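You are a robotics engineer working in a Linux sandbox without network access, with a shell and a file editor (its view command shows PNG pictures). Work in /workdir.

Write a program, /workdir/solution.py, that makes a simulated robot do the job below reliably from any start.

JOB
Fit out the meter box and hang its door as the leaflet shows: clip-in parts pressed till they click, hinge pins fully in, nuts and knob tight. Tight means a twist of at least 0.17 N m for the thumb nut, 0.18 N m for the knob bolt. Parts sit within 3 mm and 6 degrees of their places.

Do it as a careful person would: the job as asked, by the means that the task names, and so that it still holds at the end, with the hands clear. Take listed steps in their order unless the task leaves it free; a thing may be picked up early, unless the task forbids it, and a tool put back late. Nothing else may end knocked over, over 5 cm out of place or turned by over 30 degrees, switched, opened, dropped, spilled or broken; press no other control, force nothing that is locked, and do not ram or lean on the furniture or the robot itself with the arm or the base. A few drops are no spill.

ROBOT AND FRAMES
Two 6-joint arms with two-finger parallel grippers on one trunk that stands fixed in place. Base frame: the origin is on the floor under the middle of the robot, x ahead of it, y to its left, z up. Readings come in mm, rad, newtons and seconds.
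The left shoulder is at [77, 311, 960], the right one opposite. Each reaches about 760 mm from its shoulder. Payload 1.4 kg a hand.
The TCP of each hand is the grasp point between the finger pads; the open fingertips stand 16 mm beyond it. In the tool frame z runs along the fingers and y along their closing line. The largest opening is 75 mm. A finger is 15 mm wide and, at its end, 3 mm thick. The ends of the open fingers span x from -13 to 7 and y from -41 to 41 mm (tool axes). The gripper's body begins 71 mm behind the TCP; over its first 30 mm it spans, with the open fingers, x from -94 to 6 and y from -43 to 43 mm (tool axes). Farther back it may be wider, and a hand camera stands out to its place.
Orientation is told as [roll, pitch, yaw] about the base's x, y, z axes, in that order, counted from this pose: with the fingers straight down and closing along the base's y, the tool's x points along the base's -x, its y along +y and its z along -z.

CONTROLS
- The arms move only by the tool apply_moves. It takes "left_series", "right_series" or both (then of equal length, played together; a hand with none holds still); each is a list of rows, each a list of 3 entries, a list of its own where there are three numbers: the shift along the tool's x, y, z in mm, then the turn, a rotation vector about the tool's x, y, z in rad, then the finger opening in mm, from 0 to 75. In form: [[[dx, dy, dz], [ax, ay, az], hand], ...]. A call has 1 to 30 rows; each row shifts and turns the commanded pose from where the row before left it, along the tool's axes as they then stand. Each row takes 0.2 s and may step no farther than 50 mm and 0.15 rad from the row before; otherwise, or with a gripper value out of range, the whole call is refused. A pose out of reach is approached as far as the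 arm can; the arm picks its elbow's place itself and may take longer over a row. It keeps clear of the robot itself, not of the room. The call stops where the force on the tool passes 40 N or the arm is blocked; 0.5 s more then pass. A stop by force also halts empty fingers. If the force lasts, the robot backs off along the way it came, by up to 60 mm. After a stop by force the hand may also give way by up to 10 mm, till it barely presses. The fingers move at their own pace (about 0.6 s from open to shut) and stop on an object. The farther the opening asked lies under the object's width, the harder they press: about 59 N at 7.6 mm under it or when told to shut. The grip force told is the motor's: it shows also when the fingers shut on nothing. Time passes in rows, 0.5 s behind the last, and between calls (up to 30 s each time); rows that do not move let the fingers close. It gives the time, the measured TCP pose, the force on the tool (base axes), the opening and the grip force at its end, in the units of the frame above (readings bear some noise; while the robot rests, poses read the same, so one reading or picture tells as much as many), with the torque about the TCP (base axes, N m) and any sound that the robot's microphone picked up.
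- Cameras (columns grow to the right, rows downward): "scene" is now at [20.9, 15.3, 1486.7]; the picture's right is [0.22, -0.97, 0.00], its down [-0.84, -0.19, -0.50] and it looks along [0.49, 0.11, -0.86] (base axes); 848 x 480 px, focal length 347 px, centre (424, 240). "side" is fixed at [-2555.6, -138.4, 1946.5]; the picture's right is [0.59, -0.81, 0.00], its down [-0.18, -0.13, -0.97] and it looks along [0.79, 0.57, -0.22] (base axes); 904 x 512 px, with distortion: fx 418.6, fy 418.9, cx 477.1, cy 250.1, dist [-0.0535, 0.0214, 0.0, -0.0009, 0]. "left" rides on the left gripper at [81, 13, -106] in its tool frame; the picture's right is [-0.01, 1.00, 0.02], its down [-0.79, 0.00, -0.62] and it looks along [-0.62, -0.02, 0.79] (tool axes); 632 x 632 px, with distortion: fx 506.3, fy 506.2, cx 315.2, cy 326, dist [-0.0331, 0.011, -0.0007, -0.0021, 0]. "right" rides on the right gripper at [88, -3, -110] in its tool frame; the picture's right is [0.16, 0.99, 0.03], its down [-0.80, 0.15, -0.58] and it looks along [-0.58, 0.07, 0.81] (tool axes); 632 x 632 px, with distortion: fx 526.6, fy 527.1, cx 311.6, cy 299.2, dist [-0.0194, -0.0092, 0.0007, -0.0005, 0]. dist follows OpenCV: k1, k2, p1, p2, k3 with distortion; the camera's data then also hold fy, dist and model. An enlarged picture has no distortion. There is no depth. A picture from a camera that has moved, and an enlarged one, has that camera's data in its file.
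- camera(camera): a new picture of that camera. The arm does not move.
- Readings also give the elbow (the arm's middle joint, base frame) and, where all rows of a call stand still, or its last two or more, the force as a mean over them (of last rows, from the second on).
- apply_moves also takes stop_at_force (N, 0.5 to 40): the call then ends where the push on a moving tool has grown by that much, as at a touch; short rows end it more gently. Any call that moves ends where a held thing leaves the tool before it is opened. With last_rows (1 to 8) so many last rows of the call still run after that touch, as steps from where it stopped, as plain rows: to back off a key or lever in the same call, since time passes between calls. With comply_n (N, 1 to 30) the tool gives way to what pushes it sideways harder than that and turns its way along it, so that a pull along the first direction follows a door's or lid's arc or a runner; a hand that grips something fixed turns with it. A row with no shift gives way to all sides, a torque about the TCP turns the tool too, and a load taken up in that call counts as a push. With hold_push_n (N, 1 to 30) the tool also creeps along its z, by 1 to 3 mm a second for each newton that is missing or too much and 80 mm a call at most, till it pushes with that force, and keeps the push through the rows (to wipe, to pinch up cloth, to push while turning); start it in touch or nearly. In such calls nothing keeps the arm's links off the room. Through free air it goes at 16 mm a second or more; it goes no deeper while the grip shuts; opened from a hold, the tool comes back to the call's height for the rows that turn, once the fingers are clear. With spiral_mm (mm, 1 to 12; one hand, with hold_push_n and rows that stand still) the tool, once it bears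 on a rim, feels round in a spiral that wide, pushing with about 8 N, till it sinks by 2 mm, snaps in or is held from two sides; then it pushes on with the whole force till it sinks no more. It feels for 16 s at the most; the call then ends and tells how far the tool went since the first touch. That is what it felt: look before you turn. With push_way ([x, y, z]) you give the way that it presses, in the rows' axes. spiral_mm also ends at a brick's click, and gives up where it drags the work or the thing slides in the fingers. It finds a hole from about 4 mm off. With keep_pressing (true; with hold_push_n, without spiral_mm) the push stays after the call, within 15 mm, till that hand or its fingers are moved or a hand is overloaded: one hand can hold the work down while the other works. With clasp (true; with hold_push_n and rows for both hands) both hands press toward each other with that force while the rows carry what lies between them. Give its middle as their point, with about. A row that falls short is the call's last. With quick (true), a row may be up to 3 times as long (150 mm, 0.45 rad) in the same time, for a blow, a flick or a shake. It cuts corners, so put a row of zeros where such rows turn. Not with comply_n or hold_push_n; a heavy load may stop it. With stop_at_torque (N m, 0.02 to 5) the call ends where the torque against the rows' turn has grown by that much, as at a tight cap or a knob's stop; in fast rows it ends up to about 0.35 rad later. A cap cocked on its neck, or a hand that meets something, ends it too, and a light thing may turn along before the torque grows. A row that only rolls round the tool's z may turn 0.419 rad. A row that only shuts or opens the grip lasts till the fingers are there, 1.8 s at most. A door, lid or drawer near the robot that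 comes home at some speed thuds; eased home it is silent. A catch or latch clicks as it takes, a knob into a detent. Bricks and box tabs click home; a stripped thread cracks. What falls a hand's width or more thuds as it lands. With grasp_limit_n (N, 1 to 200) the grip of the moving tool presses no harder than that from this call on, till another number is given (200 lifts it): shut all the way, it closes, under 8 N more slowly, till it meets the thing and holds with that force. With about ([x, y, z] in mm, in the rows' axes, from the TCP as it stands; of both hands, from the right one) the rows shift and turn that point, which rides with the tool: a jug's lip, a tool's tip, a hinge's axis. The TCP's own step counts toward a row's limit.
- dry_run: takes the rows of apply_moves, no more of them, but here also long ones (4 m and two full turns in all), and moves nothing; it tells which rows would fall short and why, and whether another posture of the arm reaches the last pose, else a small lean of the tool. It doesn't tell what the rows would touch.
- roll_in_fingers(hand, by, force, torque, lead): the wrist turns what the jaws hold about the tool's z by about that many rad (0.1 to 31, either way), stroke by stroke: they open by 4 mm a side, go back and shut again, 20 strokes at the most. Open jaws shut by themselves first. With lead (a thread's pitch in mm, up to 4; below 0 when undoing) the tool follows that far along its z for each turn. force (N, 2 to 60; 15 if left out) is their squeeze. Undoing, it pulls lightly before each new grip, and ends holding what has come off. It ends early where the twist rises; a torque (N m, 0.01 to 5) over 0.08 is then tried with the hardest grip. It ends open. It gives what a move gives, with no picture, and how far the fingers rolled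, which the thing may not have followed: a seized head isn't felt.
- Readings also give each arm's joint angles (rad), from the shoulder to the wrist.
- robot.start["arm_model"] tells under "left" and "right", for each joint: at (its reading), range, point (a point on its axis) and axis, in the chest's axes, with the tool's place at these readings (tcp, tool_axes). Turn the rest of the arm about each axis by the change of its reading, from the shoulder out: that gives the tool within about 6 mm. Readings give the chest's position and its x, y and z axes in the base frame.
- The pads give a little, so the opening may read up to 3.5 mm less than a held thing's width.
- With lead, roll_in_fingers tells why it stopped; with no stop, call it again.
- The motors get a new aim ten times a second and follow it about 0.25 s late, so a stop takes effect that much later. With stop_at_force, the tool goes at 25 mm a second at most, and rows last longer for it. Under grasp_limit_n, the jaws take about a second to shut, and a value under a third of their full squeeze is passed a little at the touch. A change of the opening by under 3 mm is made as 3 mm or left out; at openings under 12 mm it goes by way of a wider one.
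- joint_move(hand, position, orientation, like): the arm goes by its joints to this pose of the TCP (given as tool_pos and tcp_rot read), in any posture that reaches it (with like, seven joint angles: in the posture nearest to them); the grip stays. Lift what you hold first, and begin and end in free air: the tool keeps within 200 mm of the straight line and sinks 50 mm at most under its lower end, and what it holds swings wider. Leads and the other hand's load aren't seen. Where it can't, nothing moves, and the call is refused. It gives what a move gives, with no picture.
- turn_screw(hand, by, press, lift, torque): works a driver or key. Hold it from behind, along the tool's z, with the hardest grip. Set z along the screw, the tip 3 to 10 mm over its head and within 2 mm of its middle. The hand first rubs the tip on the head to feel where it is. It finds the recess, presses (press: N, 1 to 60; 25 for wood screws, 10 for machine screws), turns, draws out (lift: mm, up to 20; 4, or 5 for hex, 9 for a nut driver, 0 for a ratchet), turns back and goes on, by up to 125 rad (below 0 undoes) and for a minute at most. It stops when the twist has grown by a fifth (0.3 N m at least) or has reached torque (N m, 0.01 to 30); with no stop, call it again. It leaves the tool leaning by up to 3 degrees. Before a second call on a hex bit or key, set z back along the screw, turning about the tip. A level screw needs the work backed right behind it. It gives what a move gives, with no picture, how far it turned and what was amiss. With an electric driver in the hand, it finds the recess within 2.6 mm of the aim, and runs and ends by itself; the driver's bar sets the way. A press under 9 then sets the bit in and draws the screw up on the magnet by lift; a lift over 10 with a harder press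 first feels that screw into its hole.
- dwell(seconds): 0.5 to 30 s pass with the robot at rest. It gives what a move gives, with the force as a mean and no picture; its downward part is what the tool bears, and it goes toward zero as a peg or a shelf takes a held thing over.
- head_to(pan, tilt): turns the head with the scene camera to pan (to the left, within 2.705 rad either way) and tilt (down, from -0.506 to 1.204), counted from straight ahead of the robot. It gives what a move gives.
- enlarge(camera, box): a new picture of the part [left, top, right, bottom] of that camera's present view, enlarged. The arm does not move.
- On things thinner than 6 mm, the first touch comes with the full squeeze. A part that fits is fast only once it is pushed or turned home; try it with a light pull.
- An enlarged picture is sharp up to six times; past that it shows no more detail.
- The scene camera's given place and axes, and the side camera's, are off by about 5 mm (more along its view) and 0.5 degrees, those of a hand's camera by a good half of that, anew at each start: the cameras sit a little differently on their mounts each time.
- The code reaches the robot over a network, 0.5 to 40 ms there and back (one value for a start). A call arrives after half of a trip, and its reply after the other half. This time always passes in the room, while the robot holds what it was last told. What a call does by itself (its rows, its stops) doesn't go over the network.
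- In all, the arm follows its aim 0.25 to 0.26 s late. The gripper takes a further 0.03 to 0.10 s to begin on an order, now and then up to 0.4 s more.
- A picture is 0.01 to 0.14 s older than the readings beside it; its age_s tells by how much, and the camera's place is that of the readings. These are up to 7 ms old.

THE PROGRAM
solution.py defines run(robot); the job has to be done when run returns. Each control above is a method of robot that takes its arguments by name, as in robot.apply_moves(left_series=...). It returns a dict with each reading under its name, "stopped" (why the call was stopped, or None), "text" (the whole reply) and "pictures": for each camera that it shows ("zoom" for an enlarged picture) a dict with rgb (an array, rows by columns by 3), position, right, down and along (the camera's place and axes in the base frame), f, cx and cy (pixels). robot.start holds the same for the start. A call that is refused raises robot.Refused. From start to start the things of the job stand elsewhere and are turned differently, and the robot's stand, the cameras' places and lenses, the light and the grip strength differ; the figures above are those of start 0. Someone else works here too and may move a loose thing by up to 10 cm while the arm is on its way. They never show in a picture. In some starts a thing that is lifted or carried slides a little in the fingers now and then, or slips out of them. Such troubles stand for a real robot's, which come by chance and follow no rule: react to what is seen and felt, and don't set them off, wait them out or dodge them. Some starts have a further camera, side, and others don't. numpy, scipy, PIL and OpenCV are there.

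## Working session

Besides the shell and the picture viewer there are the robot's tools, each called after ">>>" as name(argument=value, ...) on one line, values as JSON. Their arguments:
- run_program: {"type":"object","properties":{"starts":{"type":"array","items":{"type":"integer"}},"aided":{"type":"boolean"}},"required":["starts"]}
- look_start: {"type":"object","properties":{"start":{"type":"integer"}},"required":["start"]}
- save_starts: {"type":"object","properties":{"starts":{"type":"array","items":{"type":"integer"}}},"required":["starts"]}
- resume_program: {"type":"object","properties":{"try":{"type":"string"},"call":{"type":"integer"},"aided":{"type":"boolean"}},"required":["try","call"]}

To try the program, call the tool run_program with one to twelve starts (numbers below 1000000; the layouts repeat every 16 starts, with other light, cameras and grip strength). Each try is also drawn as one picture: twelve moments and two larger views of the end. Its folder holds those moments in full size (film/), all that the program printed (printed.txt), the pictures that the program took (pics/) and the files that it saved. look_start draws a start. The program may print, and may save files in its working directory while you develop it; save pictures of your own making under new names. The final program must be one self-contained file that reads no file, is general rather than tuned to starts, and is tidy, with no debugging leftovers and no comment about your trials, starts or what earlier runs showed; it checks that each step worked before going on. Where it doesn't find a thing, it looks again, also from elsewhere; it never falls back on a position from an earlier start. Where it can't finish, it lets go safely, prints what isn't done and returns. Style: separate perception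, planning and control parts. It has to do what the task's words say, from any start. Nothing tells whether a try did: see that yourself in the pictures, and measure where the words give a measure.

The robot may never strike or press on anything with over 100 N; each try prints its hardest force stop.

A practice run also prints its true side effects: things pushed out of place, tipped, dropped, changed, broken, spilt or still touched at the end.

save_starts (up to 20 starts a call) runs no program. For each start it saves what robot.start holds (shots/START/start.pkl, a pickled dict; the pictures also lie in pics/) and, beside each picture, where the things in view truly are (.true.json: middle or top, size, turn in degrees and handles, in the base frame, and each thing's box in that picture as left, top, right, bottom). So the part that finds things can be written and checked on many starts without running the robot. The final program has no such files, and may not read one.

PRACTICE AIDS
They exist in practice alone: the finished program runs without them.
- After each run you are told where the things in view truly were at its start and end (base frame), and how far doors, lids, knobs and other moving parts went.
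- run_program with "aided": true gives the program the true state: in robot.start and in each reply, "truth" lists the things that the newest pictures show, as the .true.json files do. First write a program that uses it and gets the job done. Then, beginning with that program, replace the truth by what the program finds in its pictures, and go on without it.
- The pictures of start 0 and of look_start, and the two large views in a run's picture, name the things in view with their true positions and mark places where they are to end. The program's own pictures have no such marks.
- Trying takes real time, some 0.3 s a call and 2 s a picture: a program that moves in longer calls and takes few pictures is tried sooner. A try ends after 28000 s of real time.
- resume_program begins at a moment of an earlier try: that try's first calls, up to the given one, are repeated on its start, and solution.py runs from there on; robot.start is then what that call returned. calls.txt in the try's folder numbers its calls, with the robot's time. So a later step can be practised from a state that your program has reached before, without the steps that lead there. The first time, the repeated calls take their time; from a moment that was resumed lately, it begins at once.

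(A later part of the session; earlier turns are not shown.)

View /tmp/s.jpg

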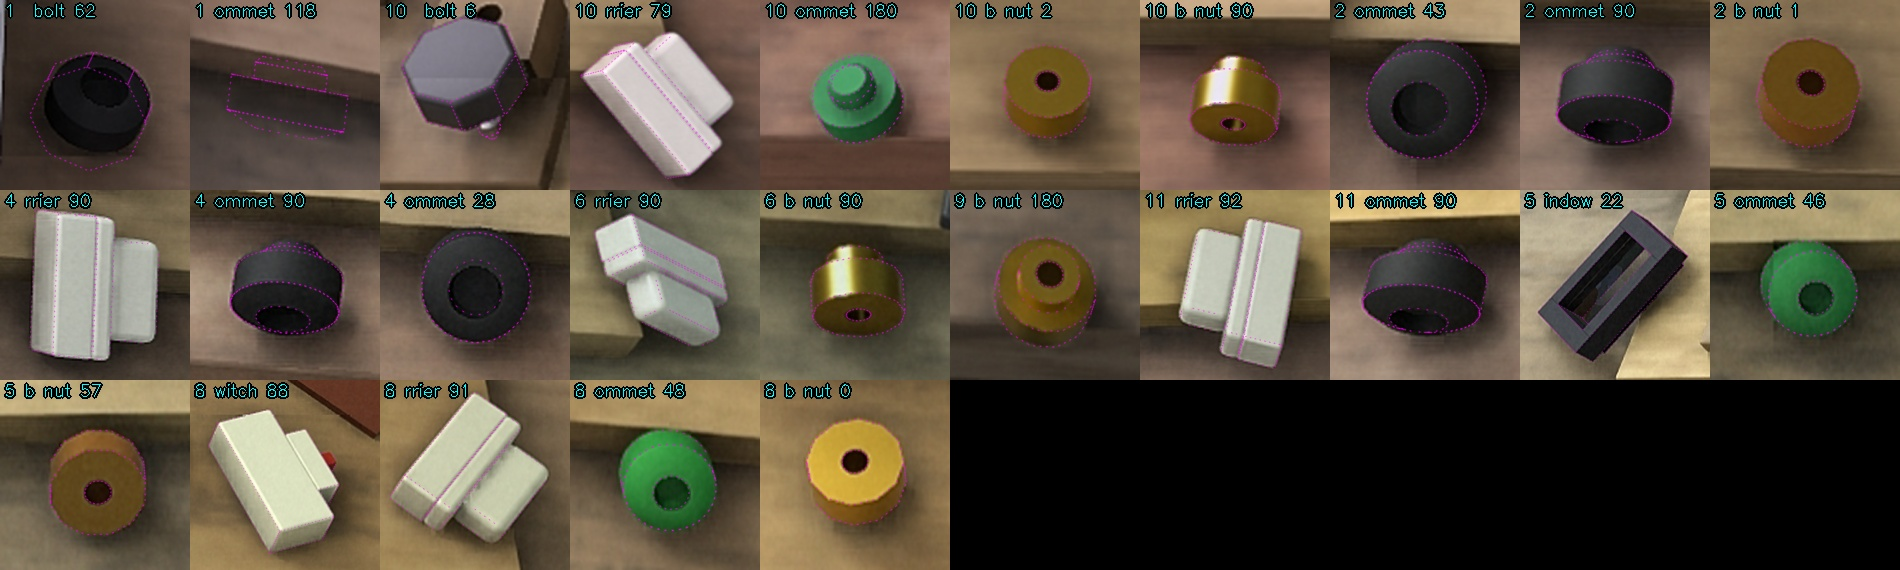

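```bash
cd /workdir && wc -l src/*.py && ls runs | tail -10
```

```text
   182 src/a_geometry.py
   265 src/b_solids.py
   224 src/c_models.py
   268 src/d_fitting.py
   203 src/e_recognise.py
    99 src/f_calibration.py
   212 src/f_world.py
   333 src/g_planning.py
   179 src/h_control.py
   245 src/i_handling.py
   220 src/j_job.py
  2430 total
030_start14
030_start2
031_start1
032_start0
032_start1
032_start2
032_start5
033_start2
034_start2
035_start0
```

```bash
cd /workdir && cat src/a_geometry.py src/b_solids.py src/c_models.py
```

```text
import collections
import contextlib
import copy
import functools
import itertools
import math

import cv2
import numpy as np
from scipy import ndimage

# ======================================================================================
# Geometry.  Lengths are in mm, angles in rad; a pose is a 4 x 4 matrix.
# ======================================================================================

X, Y, Z = np.eye(3)
DEG = math.pi / 180


def norm(v):
    return float(np.linalg.norm(v))


def unit(v):
    v = np.asarray(v, float)
    return v / np.sqrt((v * v).sum(-1, keepdims=True) + 1e-24)


def cross(a, b):
    a, b = np.asarray(a, float), np.asarray(b, float)
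    return a[..., [1, 2, 0]] * b[..., [2, 0, 1]] - a[..., [2, 0, 1]] * b[..., [1, 2, 0]]


def wrap(angle, period=2 * math.pi):
    return (angle + period / 2) % period - period / 2


def rot(vector):
    """Rotation matrix of a rotation vector."""
    return cv2.Rodrigues(np.asarray(vector, float))[0]


def rotvec(matrix):
    """Rotation vector of a rotation matrix."""
    m = np.asarray(matrix, float)[:3, :3]
    v = np.array([m[2, 1] - m[1, 2], m[0, 2] - m[2, 0], m[1, 0] - m[0, 1]]) / 2
    sine, cosine = norm(v), (np.trace(m) - 1) / 2
    if cosine < -0.999:
        axis = unit((m + m.T - 2 * cosine * np.eye(3))[np.argmax(np.diag(m))])
        return axis * math.copysign(math.atan2(sine, cosine), axis @ v)
    return v if sine < 1e-9 else v * math.atan2(sine, cosine) / sine


def pose(position=(0, 0, 0), rotation=None):
    t = np.eye(4)
    t[:3, 3] = position
    if rotation is not None:
        t[:3, :3] = rotation
    return t


def inverse(t):
    return pose(-t[:3, :3].T @ t[:3, 3], t[:3, :3].T)


def apply(t, points):
    return np.asarray(points, float) @ t[:3, :3].T + t[:3, 3]


def shifted(t, offset):
    """The pose moved by an offset given in the outer frame."""
    return pose(t[:3, 3] + offset, t[:3, :3])


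def turned(t, vector, about):
    """The pose turned by a rotation vector about a point, both in the outer frame."""
    r = rot(vector)
    return pose(about + r @ (t[:3, 3] - about), r @ t[:3, :3])


def blend(a, b, share):
    turn = rotvec(a[:3, :3].T @ b[:3, :3])
    return pose(a[:3, 3] + share * (b[:3, 3] - a[:3, 3]), a[:3, :3] @ rot(share * turn))


def gap(a, b):
    """Distance and angle between two poses."""
    return norm(a[:3, 3] - b[:3, 3]), norm(rotvec(a[:3, :3].T @ b[:3, :3]))


def yaw_of(t):
    return math.atan2(t[1, 0], t[0, 0])


def swing(a, b):
    """The smallest rotation that takes direction a to direction b."""
    a, b = unit(a), unit(b)
    axis = cross(a, b)
    if norm(axis) < 1e-9 and a @ b < 0:
        return rot(math.pi * unit(cross(a, X if abs(a[0]) < 0.9 else Y)))
    return rot(unit(axis) * math.atan2(norm(axis), a @ b))


def frame(y_axis, z_axis):
    """Rotation with the given z axis and a y axis as near as can be to the given one."""
    z = unit(z_axis)
    x = unit(cross(y_axis, z))
    return np.column_stack([x, cross(z, x), z])


# ======================================================================================
# Arm kinematics.  Joints are counted alike for both arms, as the right one reads them.
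# ======================================================================================

HANDS = ("left", "right")
TOOL_DOWN = np.diag([-1.0, 1.0, -1.0])
ARM_BASE = {"left": np.array([60.0, 300.0, 960.0]), "right": np.array([60.0, -300.0, 960.0])}
JOINT_SIGN = {"left": np.array([-1, 1, 1, 1, -1, -1]), "right": np.ones(6)}
SHOULDER_OUT, UPPER_ARM, FOREARM, WRIST_LINK = 20.0, 264.0, 252.24, 74.0
FOREARM_BEND, LEAST_BEND = 0.2402, 0.12
TCP_FROM_WRIST = np.array([44.0, 0.0, 166.3])
JOINT_LOW = np.array([-2.58, -1.535, 0.035, -1.535, -1.535, -2.059])
JOINT_HIGH = np.array([2.58, 2.059, 3.054, 1.535, 1.535, 2.059])


def joint_frames(hand, q):
    """Shoulder, elbow, wrist pitch and wrist centre, the six joint axes and the tool's pose."""
    plane = rot(q[0] * Z)
    out, side = plane[:, 0], plane[:, 1]
    pitch = q[1] + q[2] + q[3]
    points = [ARM_BASE[hand] + SHOULDER_OUT * out]
    for length, angle in ((UPPER_ARM, q[1]), (FOREARM, q[1] + q[2] - FOREARM_BEND), (WRIST_LINK, pitch)):
        points.append(points[-1] + length * (math.sin(angle) * out + math.cos(angle) * Z))
    wrist = plane @ rot(pitch * Y)
    r = wrist @ rot(q[4] * X) @ rot(q[5] * Z)
    axes = np.array([Z, side, side, side, wrist[:, 0], r[:, 2]])
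    return np.array(points), axes, pose(points[-1] + r @ TCP_FROM_WRIST, r)


def forward(hand, q):
    return joint_frames(hand, q)[2]


def jacobian(hand, q):
    """Shift of the TCP and turn of the tool, in base axes, for each joint's turn."""
    points, axes, tool = joint_frames(hand, q)
    pivots = np.vstack([ARM_BASE[hand], points, points[-1]])
    return np.vstack([cross(axes, tool[:3, 3] - pivots).T, axes.T])


def solve_joints(hand, tools, offset=np.zeros(6)):
    """Joints for a stack of tool poses, and their margin to the joints' limits (rad) or to full stretch (100 mm)."""
    tools = np.asarray(tools)
    r = tools[..., :3, :3]
    wrist = tools[..., :3, 3] - r @ TCP_FROM_WRIST - ARM_BASE[hand]
    q1 = np.arctan2(wrist[..., 1], wrist[..., 0])
    c, s = np.cos(q1)[..., None], np.sin(q1)[..., None]
    out, side = c * r[..., 0, :] + s * r[..., 1, :], c * r[..., 1, :] - s * r[..., 0, :]
    pitch = wrap(np.arctan2(out[..., 2], r[..., 2, 2]) - 2.0) + 2.0
    q5 = -np.arcsin(np.clip(side[..., 2], -1, 1))
    q6 = np.arctan2(side[..., 0], side[..., 1])
    far = np.hypot(wrist[..., 0], wrist[..., 1]) - SHOULDER_OUT - WRIST_LINK * np.sin(pitch)
    high = wrist[..., 2] - WRIST_LINK * np.cos(pitch)
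    cosine = (far ** 2 + high ** 2 - UPPER_ARM ** 2 - FOREARM ** 2) / (2 * UPPER_ARM * FOREARM)
    bend = np.arccos(np.clip(cosine, -1, 1))
    q2 = np.arctan2(far, high) - np.arctan2(FOREARM * np.sin(bend), UPPER_ARM + FOREARM * np.cos(bend))
    q3 = bend + FOREARM_BEND
    q = np.stack([q1, q2, q3, pitch - q2 - q3, q5, q6], -1)
    slack = (UPPER_ARM + FOREARM) * math.cos((LEAST_BEND + max(offset[2], 0)) / 2) - np.hypot(far, high)
    low, high = JOINT_LOW + np.maximum(offset, 0), JOINT_HIGH + np.minimum(offset, 0)
    return q, np.minimum(np.minimum(q - low, high - q).min(-1), slack / 100)


def pose_from_reading(position, angles):
    roll, pitch, yaw = angles
    return pose(position, rot(yaw * Z) @ rot(pitch * Y) @ rot(roll * X) @ TOOL_DOWN)


def angles_of(tool):
    r = tool[:3, :3] @ TOOL_DOWN
    return [math.atan2(r[2, 1], r[2, 2]), -math.asin(np.clip(r[2, 0], -1, 1)), math.atan2(r[1, 0], r[0, 0])]


# ======================================================================================
# Solid models: things are unions of convex pieces, with flat marks drawn on them.
# ======================================================================================

class Piece:
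    """A convex solid between two polygons of equal corner count, counter-clockwise from above."""

    def __init__(self, foot, top, colour, smooth=False, bevel=0.0, weight=1.0):
        self.corners = np.vstack([foot, top]).astype(float)
        self.colour, self.smooth, self.bevel, self.weight = colour, smooth, bevel, weight
        n = self.sides = len(foot)
        self.faces = [[i, (i + 1) % n, n + (i + 1) % n, n + i] for i in range(n)]
        self.faces += [list(range(n - 1, -1, -1)), list(range(n, 2 * n))]
        areas = [cross(self.corners[f], np.roll(self.corners[f], -1, 0)).sum(0) for f in self.faces]
        centres = np.array([self.corners[f].mean(0) for f in self.faces])
        normals = unit(areas)
        normals *= np.sign(np.sum(normals * (centres - self.corners.mean(0)), 1))[:, None]
        self.planes = np.column_stack([normals, -np.sum(normals * centres, 1)])

    def edges(self):
        """Each edge as its two corners, its two faces and whether it shows only in outline."""
        n = self.sides
        for i in range(n):
            j = (i + 1) % n
            yield i, j, i, n, False
            yield n + i, n + j, i, n + 1, False
            yield j, n + j, i, j, self.smooth

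    def moved(self, t):
        corners = apply(t, self.corners)
        return Piece(corners[:self.sides], corners[self.sides:], self.colour, self.smooth, self.bevel, self.weight)


class Mark:
    """A label or a hole's mouth: a flat polygon, seen from the side on which it runs counter-clockwise."""

    def __init__(self, corners, colour, weight=1.0):
        self.corners, self.colour, self.weight = np.asarray(corners, float), colour, weight
        self.normal = unit(cross(self.corners, np.roll(self.corners, -1, 0)).sum(0))

    def moved(self, t):
        return Mark(apply(t, self.corners), self.colour, self.weight)


def span(extent):
    return (-extent / 2, extent / 2) if np.isscalar(extent) else tuple(sorted(extent))


def rectangle(x, y, z):
    (x0, x1), (y0, y1) = span(x), span(y)
    return np.array([[x0, y0, z], [x1, y0, z], [x1, y1, z], [x0, y1, z]], float)


def circle(radius, z, at=(0, 0), sides=20):
    angle = (np.arange(sides) + 0.5) * 2 * math.pi / sides
    return np.column_stack([at[0] + radius * np.cos(angle), at[1] + radius * np.sin(angle), np.full(sides, z)])


def block(x, y, z, colour, **looks):
    """A cuboid; x and y are either a range or a width about zero."""
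    return Piece(rectangle(x, y, z[0]), rectangle(x, y, z[1]), colour, **looks)


def drum(radius, z, colour, at=(0, 0), sides=20, smooth=True, **looks):
    """An upright cylinder or prism; with two radii, a cone's stump."""
    lower, upper = (radius, radius) if np.isscalar(radius) else radius
    return Piece(circle(lower, z[0], at, sides), circle(upper, z[1], at, sides), colour, smooth, **looks)


def fence(at, size, wall, z, colour, **looks):
    """Four walls round an opening of the given size."""
    (x0, x1), (y0, y1) = np.add(span(size[0]), at[0]), np.add(span(size[1]), at[1])
    return [block((x0 - wall, x1 + wall), (y0 - wall, y0), z, colour, **looks),
            block((x0 - wall, x1 + wall), (y1, y1 + wall), z, colour, **looks),
            block((x0 - wall, x0), (y0, y1), z, colour, **looks),
            block((x1, x1 + wall), (y0, y1), z, colour, **looks)]


class Shape:
    """Pieces and marks, with points sampled along those of their edges that can be seen."""

    def __init__(self, items, spacing=2.0):
        self.pieces = [item for item in items if isinstance(item, Piece)]
        self.marks = [item for item in items if isinstance(item, Mark)]
        self.planes = np.vstack([p.planes for p in self.pieces])
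        self.first_plane = np.cumsum([0] + [len(p.planes) for p in self.pieces])[:-1]
        self.corners = np.vstack([item.corners for item in self.pieces + self.marks])
        self.low, self.high = self.corners.min(0), self.corners.max(0)
        self.middle = (self.low + self.high) / 2
        self.centroid = np.average([p.corners.mean(0) for p in self.pieces], 0,
                                   [np.ptp(p.corners, axis=0).prod() for p in self.pieces])
        self.radius = float(np.linalg.norm(self.corners - self.middle, axis=1).max())
        if spacing:
            self._sample_edges(spacing)

    def distances(self, points):
        """Signed distance (a lower bound) from each point to each piece."""
        heights = points @ self.planes[:, :3].T + self.planes[:, 3]
        return np.maximum.reduceat(heights, self.first_plane, axis=-1)

    def blocks(self, points, eye):
        """Which of the points the shape hides from the eye."""
        hidden = np.zeros(len(points), bool)
        offset = self.middle - points
        ahead = np.maximum(np.sum(offset * unit(eye - points), 1), 0)
        near = np.flatnonzero(np.sum(offset ** 2, 1) - ahead ** 2 < self.radius ** 2 + 1)
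        if len(near):
            start = (self.planes[:, :3] @ points[near].T + (self.planes[:, 3:] + 0.02)).astype(np.float32)
            climb = (self.planes[:, :3] @ eye + self.planes[:, 3]).astype(np.float32)[:, None] - start
            meet = -start / np.where(np.abs(climb) < 1e-6, np.float32(1e-6), climb)
            enter, leave = meet * (climb < 0), np.where(climb < 0, np.float32(1), meet)
            for piece, first in zip(self.pieces, self.first_plane):
                own = slice(first, first + len(piece.planes))
                hidden[near] |= np.maximum(enter[own].max(0), 0) < np.minimum(leave[own].min(0), 1)
        return hidden

    def _sample_edges(self, spacing):
        rows, first = [], 0
        for item in self.pieces + self.marks:
            n = len(item.corners)
            if isinstance(item, Mark):
                edges = [(i, (i + 1) % n, item.normal, item.normal, False, 0.0) for i in range(n)]
            else:
                edges = [(a, b, item.planes[f, :3], item.planes[g, :3], smooth, item.bevel)
                         for a, b, f, g, smooth in item.edges()]
            for a, b, normal_a, normal_b, smooth, bevel in edges:
                length = norm(item.corners[a] - item.corners[b])
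                count = max(1, round(length / spacing))
                weight = item.weight * min(1.0, 2 * length / spacing)
                rows += [(first + a, first + b, (k + 0.5) / count, *normal_a, *normal_b, smooth, bevel, weight)
                         for k in range(count) if weight and bevel < length * min(k + 0.5, count - k - 0.5) / count]
            first += n
        rows = np.array(rows, float)
        ends, share = rows[:, :2].astype(int), rows[:, 2:3]
        points = self.corners[ends[:, 0]] * (1 - share) + self.corners[ends[:, 1]] * share
        keep, creases = self._real_edges(points, rows[:, 3:6], rows[:, 6:9])
        self.ends, self.share, self.points = ends[keep], share[keep], points[keep]
        self.tangents = unit(self.corners[self.ends[:, 1]] - self.corners[self.ends[:, 0]])
        self.normal_a, self.normal_b = rows[keep, 3:6], rows[keep, 6:9]
        self.smooth, self.bevel, self.weight = rows[keep, 9] > 0, rows[keep, 10], rows[keep, 11]
        self.crease = creases[keep]

    def _real_edges(self, points, normal_a, normal_b):
        """Drops edges that are buried, or that only join flush faces of one colour; flags inside corners."""
        cosine = np.sum(normal_a * normal_b, 1, keepdims=True)
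        along_a, along_b = unit(cosine * normal_a - normal_b), unit(cosine * normal_b - normal_a)
        colours = np.array([p.colour for p in self.pieces] + [""])

        def colour_at(offset):
            distances = self.distances(points + offset)
            return colours[np.where(distances.min(1) < 0, distances.argmin(1), -1)]

        own = colour_at(-0.03 * (normal_a + normal_b))
        on_a, on_b = colour_at(0.1 * along_a + 0.01 * normal_a), colour_at(0.1 * along_b + 0.01 * normal_b)
        covered = (on_a != "")[:, None]
        beyond, outward = np.where(covered, -along_b, -along_a), np.where(covered, normal_b, normal_a)
        under, over = colour_at(0.1 * beyond - 0.01 * outward), colour_at(0.1 * beyond + 0.01 * outward)
        joint = (on_a != "") != (on_b != "")
< truncated lines 342-392 >
... index = index[thin_out(len(index), limit)]
        index = index[~s.blocks(s.points[index], eye)]
        both = s.normal_a[index] + s.normal_b[index]
        across = unit(cross(rays[index], s.tangents[index]))
        across *= np.sign(np.sum(across * both, 1))[:, None]
        bulge = np.where(outline[index, None], across, unit(both)) - both
        points = s.points[index] + (s.bevel * ~s.crease)[index, None] * bulge
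        soft = (s.bevel[index] > 0) & ~outline[index]
        return index, self.world(points), s.weight[index] * np.where(soft | s.crease[index], 0.4, 1.0)



def paint(canvas, points, value):
    """Fills the convex outline of some points, given in pixels."""
    outline = cv2.convexHull(np.rint(np.clip(points, -1e4, 1e4) * 8).astype(np.int32))
    cv2.fillConvexPoly(canvas, outline, value, cv2.LINE_4, 3)


def layers(bodies, marks=False):
    """The bodies' pieces with their corners in the room, the lowest first."""
    items = [(item, body.world(item.corners)) for body in bodies
             for item in body.shape.pieces + (body.shape.marks if marks else [])]
    return sorted(items, key=lambda pair: round(pair[1][:, 2].max() + 0.5 * isinstance(pair[0], Mark), 2))


class Relief:
    """The height of whatever is uppermost, on a millimetre grid over the bench; `void` is the gap in front of it."""

    CORNER, SIZE = np.array([100, -800]), (900, 1700)

    def __init__(self, bench, void, bodies):
        self.bench = bench
        heights = np.zeros(self.SIZE, np.int16)
        paint(heights, (void[:, :2] - self.CORNER)[:, ::-1], -1000)
        for _, corners in layers(bodies):
            paint(heights, (corners[:, :2] - self.CORNER)[:, ::-1], round(10 * (corners[:, 2].max() - bench)))
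        self._grown = {0: heights}

    def grown(self, margin):
        """The heights with everything widened (or narrowed) by a whole number of millimetres."""
        if margin not in self._grown:
            nearest = max(m for m in self._grown if 0 <= m <= max(margin, 0))
            change, steps = cv2.dilate if margin > 0 else cv2.erode, abs(margin - nearest)
            square = round(0.41 * abs(margin)) - round(0.41 * nearest)
            cross = cv2.getStructuringElement(cv2.MORPH_CROSS, (3, 3))
            self._grown[margin] = change(change(self._grown[nearest], None, iterations=square), cross,
                                         iterations=steps - square)
        return self._grown[margin]

    def cells(self, points):
        row = np.clip(points[..., 0] + (0.5 - self.CORNER[0]), 0, self.SIZE[0] - 1).astype(np.int32)
        column = np.clip(points[..., 1] + (0.5 - self.CORNER[1]), 0, self.SIZE[1] - 1).astype(np.int32)
        return row * self.SIZE[1] + column

    def height(self, points, margin=0):
        return self.bench + self.grown(margin).ravel()[self.cells(np.asarray(points))] / 10

# ======================================================================================
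# The kit's parts at full size (a kit is some percent larger or smaller as a whole).
# Each part's frame has the box's axes once it is fitted: x right, y back, z up.
# ======================================================================================

ALONG_X = pose(rotation=rot(Y * math.pi / 2))
BENCH_TOP, BOARD_TOP, FLOOR, RAIL_TOP, RIM = -25.8, -11.7, 2.3, 7.8, 59.9
BOARD_X, BOARD_Y, BENCH_HALF, BENCH_FRONT = (-459.6, 459.6), (-195.2, 154.4), 575.0, -231.0
STUDS = ((-92.0, -10.0), (92.0, -10.0))
CABLE_HOLES, EARTH_HOLE = ((-88.0, -67.0), (88.0, -67.0)), (-42.0, -67.0)
KNOB_HOLE, HINGE_Y, HINGE_Z, HINGE_END = (0.0, -83.0), 112.0, 62.0, 134.0
RACK = np.array([-381.8, -141.35, BOARD_TOP])
PINS_IN_RACK = [pose(RACK + (30.5, y, 21.8), rot(-Y * math.pi / 2)) for y in (-24, 24)]
KNOB_IN_RACK = pose(RACK + (59.0, 0.0, 12.2), rot(Z * math.pi / 8))
FUSE_BASES, BASE_FLOOR = ((30.8, 25.5), (62.8, 25.5), (94.8, 25.5)), 10.7
SWITCH_FRAME, METER_FRAME, LINK_FRAME = (-89.1, 26.5), (-29.05, 2.4), (36.75, -37.55)
CUT_OUT, DOOR_TOP = (-29.0, 45.9), 13.55


def box_items():
    items = fence((0, 0), (260.8, 200.8), 1.6, (FLOOR, RIM), "steel") + [block(264, 204, (0, FLOOR), "steel")]
    items += [block(228.3, (y - 6.6, y + 6.6), (FLOOR, RAIL_TOP), "steel", weight=0.5) for y in (-10.1, 67.5)]
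    items += [drum(2.9, (RAIL_TOP, 22.0), "steel", at, 12) for at in STUDS]
    items += [Mark(circle(8.3, FLOOR, at), "hole") for at in CABLE_HOLES]
    items += [Mark(circle(5.8, FLOOR, EARTH_HOLE), "hole"), Mark(circle(3.1, RIM + 0.2, KNOB_HOLE, 12), "hole"),
              block(22.2, (-100.4, -73.0), (53.0, RIM + 0.2), "steel")]
    for side, ends in itertools.product((-1, 1), ((92.0, 104.0), (122.0, HINGE_END))):
        items.append(drum(5.25, sorted(side * np.array(ends)), "steel", (-HINGE_Z, HINGE_Y), 16).moved(ALONG_X))
    return items


def board_items():
    items = [block(BOARD_X, BOARD_Y, (BENCH_TOP, BOARD_TOP), "wood")]
    for side in (-1, 1):
        for x, y in (((107, 151), (-108, -102)), ((132, 151), (-102, -81)), ((132, 151), (82, 110))):
            items.append(block(side * np.array(x), y, (BOARD_TOP, 7), "iron", weight=0))
    return items


def rack_items():
    items = [block((-42.8, 76.6), 83.5, (0, 7.7), "wood"), block((45, 73), 28, (7.7, 26.2), "wood")]
    for y in (-24, 24):
        items += [block((-9, 23), (y - 9, y + 9), (7.7, 19.8), "wood"),
                  block((-9, 23), (y - 9, y - 2.4), (19.8, 24), "wood"),
                  block((-9, 23), (y + 2.4, y + 9), (19.8, 24), "wood"),
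                  block((-28, -16.7), (y - 2.7, y + 2.7), (7.7, 16.3), "wood")]
    return [item.moved(pose(RACK)) for item in items]


def fuse_board_items():
    items = [block(240, 123, (0, 4.1), "brown", bevel=0.5)]
    items += [Mark(circle(3.55, 4.1, (x, -37.5), 12), "hole") for x, _ in STUDS]
    for at, size in ((SWITCH_FRAME, (18.7, 54.9)), (METER_FRAME, (52.7, 92.7)), (LINK_FRAME, (44.7, 16.8))):
        items += fence(at, size, 3.0, (4.1, 9.1), "black")
    for at in FUSE_BASES:
        items += fence(at, (14.55, 42.5), 4.85, (BASE_FLOOR, 19.0), "white")
        items.append(block(24.25, 52.2, (4.1, BASE_FLOOR), "white").moved(pose((*at, 0))))
    return items


def door_items():
    x, y = CUT_OUT
    items = [block(271.3, 211.3, (0, DOOR_TOP), "steel"), block(68, (-17, -7), (33, 41.5), "steel", bevel=1.5),
             Mark(rectangle((x - 23.75, x + 23.75), (y - 18.75, y + 18.75), DOOR_TOP), "hole"),
             Mark(rectangle((31.7, 88.6), (27.3, 64.4), DOOR_TOP), "yellow"),
             Mark(circle(4.25, DOOR_TOP, KNOB_HOLE, 12), "hole")]
    for side in (-1, 1):
        strap = sorted((side * 105.2, side * 120.7))
        items += [block((side * 26, side * 34), (-17, -7), (DOOR_TOP, 33), "steel", bevel=1.0),
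                  block(strap, (85.3, 107.5), (DOOR_TOP, DOOR_TOP + 1.6), "steel"),
                  drum(5.25, strap, "steel", (-13.0, HINGE_Y), 16).moved(ALONG_X)]
    return items


def meter_items():
    return [block(51.8, 92, (0, 7.9), "black", bevel=0.8), block(51.5, (-14.9, 46), (7.9, 34.3), "black", bevel=2.0),
            block(42.9, (-42.9, -20), (7.9, 18.2), "black", bevel=0.7),
            Mark(rectangle(44.5, (-14.3, 42.0), 34.3), "white"), Mark(rectangle(37.2, (19.8, 34.65), 34.3), "ink"),
            *(Mark(circle(3.0, 18.2, (x, -31.3), 12), "brass") for x in (-15, -5, 5, 15))]


def grommet_items(radius, colour):
    spigot, recess = radius - 5.0, radius - 6.5
    return [drum((spigot - 1.3, spigot), (0, 1.6), colour, weight=0.6), drum(spigot, (1.6, 5.5), colour, weight=0.6),
            drum(radius, (5.5, 14.0), colour), drum((radius, recess), (14.0, 17.0), colour, weight=0.6),
            Mark(circle(recess, 17.0), "hole", weight=0)]


def nut_items():
    return [drum(7.0, (0, 6.0), "brass"), drum(11.6, (6.0, 16.0), "brass", sides=12),
            Mark(circle(3.1, 16.0), "hole"), Mark(circle(3.1, 0.0)[::-1], "hole")]


def carrier_items():
    return [block(14, 42, (0, 11.3), "white", bevel=0.6), block(14, 42, (11.3, 16.9), "ivory", bevel=1.5),
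            block(11, 30, (16.9, 31), "white", bevel=2.6)]


def link_items():
    return [block(44, 15.8, (0, 8.2), "black", bevel=1.0), block(39.8, 11.2, (8.2, 19.1), "brass", bevel=0.5),
            *(Mark(circle(3.25, 19.1, (x, 0), 12), "screw") for x in (-13, 0, 13))]


def switch_items():
    return [block(17.9, 54, (0, 23.9), "white", bevel=0.7), block(17.9, 28, (23.9, 33.1), "white", bevel=0.7),
            block(12, 5.8, (33.1, 39), "red", bevel=1.0)]


def pin_items():
    return [drum((0.4, 2.0), (0, 4.5), "steel", sides=12), drum(2.0, (4.5, 43.5), "steel", sides=12),
            drum(5.5, (43.5, 61.0), "steel")]


def window_items():
    return [*fence((0, 0), (40, 30), 3.4, (0, 4.0), "black"), *fence((0, 0), (40, 30), 8.0, (4.0, 12.7), "black")]


def knob_items():
    return [drum(15.0, (20.0, 32.0), "grey", sides=8, smooth=False, bevel=0.5), drum(8.0, (14.0, 20.0), "grey"),
            drum(2.8, (3.0, 14.0), "steel", sides=12), drum((1.2, 2.8), (0, 3.0), "steel", sides=12)]


BOX, BOARD, RACK_SHAPE = Shape(box_items(), 3.0), Shape(board_items(), 8.0), Shape(rack_items())
UP, DOWN, ON_X, ON_Y = [np.eye(3)], [rot(X * math.pi)], [rot(Y * math.pi / 2)], [rot(X * math.pi / 2)]


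def bench_relief(home, bodies):
    """The relief of some bodies on the bench; `home` is the box as it first stood there."""
    void = home.world(rectangle(3000, (BENCH_FRONT - 800, BENCH_FRONT - 45), BENCH_TOP))
    return Relief(void[0, 2], void, bodies)


class Kind:
    """A sort of part.

    `colour` tells it from the bench, `rests` are the ways it can lie, `folds` counts the turns about z that
    leave it alike, `holds` are the pairs of faces to take it by, `weight` is in newtons, and `leans` are the
    angles by which it may tilt at a step in the ground.
    """

    def __init__(self, name, items, colour, rests, folds, holds, weight=0.2, leans=(0.3, 0.6, 0.9)):
        self.name, self.colour, self.rests, self.holds = name, colour, rests, holds
        self.weight, self.leans = weight, leans
        self.round, self.large = folds >= 8, Shape(items, 0).radius > 100
        self.shape = Shape(items, 3.0 if self.large else 1.5)
        self.least_score = 0.2 if colour == "steel" and not self.large else 0.3
        self.stands = rests[:2] if len(rests) > 1 and abs(rests[1][2, 2]) < 0.1 else rests[:1]
        self.alike = np.array([pose(rotation=rot(Z * 2 * math.pi * k / folds)) for k in range(folds)])


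Hold = collections.namedtuple("Hold", "across width length z at", defaults=[(0, 0)])

CABLE_GROMMET = Kind("cable grommet", grommet_items(13.0, "black"), "black", UP + ON_X + DOWN, 24,
                     [Hold(X, 25.7, 9, (5.5, 14))])
EARTH_GROMMET = Kind("earth grommet", grommet_items(10.6, "green"), "green", UP + ON_X + DOWN, 24,
                     [Hold(X, 21.0, 9, (5.5, 14))])
FUSE_BOARD = Kind("fuse board", fuse_board_items(), "brown", UP, 1,
                  [Hold(Y, 52.2, 24, (4.1, 19), FUSE_BASES[0]), Hold(X, 4.85, 36, (11, 19), (21.1, 23)),
                   Hold(X, 36.85, 36, (11, 19), (37.1, 23))], 2.0, (0.12,))
NUT = Kind("thumb nut", nut_items(), "brass", UP + ON_X + DOWN, 12, [Hold(X, 22.5, 9, (6, 16))])
CARRIER = Kind("fuse carrier", carrier_items(), "white", UP + ON_X + DOWN + ON_Y, 2,
               [Hold(X, 11, 27, (18, 30)), Hold(Y, 30, 9, (18, 30)), Hold(Y, 42, 13, (0, 16)), Hold(X, 14, 40, (0, 16))])
LINK = Kind("neutral link", link_items(), "brass", UP + ON_Y + DOWN, 2,
            [Hold(Y, 11.2, 39, (8.2, 19)), Hold(X, 39.8, 11, (8.2, 19))], 0.4)
SWITCH = Kind("main switch", switch_items(), "white", UP + ON_X + ON_Y, 2,
              [Hold(X, 17.9, 28, (15, 33)), Hold(Y, 54, 17, (8, 23.9)), Hold(Y, 28, 17, (23.9, 33))], 0.5)
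METER = Kind("electric meter", meter_items(), "black", UP + ON_X + [ON_X[0].T], 1,
             [Hold(X, 51.5, 44, (12, 33), (0, 7)), Hold(Y, 60.9, 44, (19, 33), (0, 15.5))], 1.5)
COVER = Kind("terminal cover", [block(48.6, 28.6, (0, 15.9), "yellow", bevel=0.6)], "yellow", UP + ON_Y, 2,
             [Hold(X, 48.6, 28, (2, 15.9)), Hold(Y, 28.6, 48, (2, 15.9))])
DOOR = Kind("case door", door_items(), "steel", UP, 1,
            [Hold(Y, 10, 50, (33, 41.5), (0, -12)), Hold(X, 68, 10, (20, 41), (0, -12))], 4.5, (0.12,))
PIN = Kind("hinge pin", pin_items(), "steel", ON_X, 24, [Hold(X, 10.9, 7, (43.5, 61))])
KNOB = Kind("knob bolt", knob_items(), "grey", DOWN + ON_X + UP + [rot(Y * 62 * DEG)], 8,
            [Hold(X, 29.0, 11, (20, 32))], leans=(-0.15, 0.4, 0.8))
WINDOW = Kind("sight window", window_items(), "black", UP + DOWN, 2,
              [Hold(X, 56, 45, (4, 12.7)), Hold(Y, 46, 55, (4, 12.7))])


# ======================================================================================
# The gripper, in the tool's frame.
# ======================================================================================

FINGER_FRONT, FINGERTIP = 6.0, 16.5
FINGER_SECTIONS = (  # z, x of the back edge, then the inner and outer face's distance from the opening
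    (15.0, -6.2, -0.2, 2.55), (-11.5, -29.8, 0.7, 7.3), (-37.0, -54.3, 2.75, 17.9),
    (-51.0, -94.0, 4.0, 23.0), (-65.0, -94.0, 4.0, 24.0))


def finger_rings(opening, side):
    return [rectangle((back, FINGER_FRONT), (side * (opening / 2 + inner), side * (opening / 2 + outer)), z)
            for z, back, inner, outer in FINGER_SECTIONS]


@functools.lru_cache(maxsize=64)
def gripper_shape(opening):
    """What the gripper hides from a camera, and the outline of its fingers."""
    items = [block((-88, 7), 120, (-85, -64), "dark", weight=0), drum(29, (-200, -85), "dark", (-44, 0), 8, weight=0)]
    for side in (-1, 1):
        rings = finger_rings(opening, side)
        items += [Piece(rings[k + 1], rings[k], "dark", weight=float(k < 2)) for k in range(4)]
    shape = Shape(items, 1.5)
    shape.smooth[:] = True
    return shape


@functools.lru_cache(maxsize=256)
def gripper_balls(opening, camera=(90, 0, -118)):
    """Balls (x, y, z, radius) that cover the gripper and its camera, for checking clearances."""
    balls = []
    for side in (-1, 1):
        rings = finger_rings(opening, side)
        rings[0][:, 2] = FINGERTIP
        for k, (step, radius) in enumerate(((3.5, 0.0), (6.5, 1.0), (12.0, 3.0), (16.0, 4.0))):
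            for share in np.arange(0, 1, step / (rings[k][0, 2] - rings[k + 1][0, 2])):
                ring = rings[k] + share * (rings[k + 1] - rings[k])
                for a, b in zip(ring, np.roll(ring, -1, 0)):
                    count = math.ceil(norm(b - a) / (2 * step))
                    balls += [(*(a + (b - a) * i / count), radius) for i in range(count)]
    balls += [(x, y, -75, 13) for x in (-80, -60, -40, -20, -2) for y in (-33, -11, 11, 33)]
    balls += [(-44, 0, z, 33) for z in (-100, -125, -150, -175)] + [(-78, 0, -95, 22), (*camera, 17)]
    balls += [(*(np.array([-15, 0, camera[2]]) * (1 - t) + np.array(camera) * t), 8) for t in np.arange(0.1, 1, 0.1)]
    return np.array(balls, float)
```

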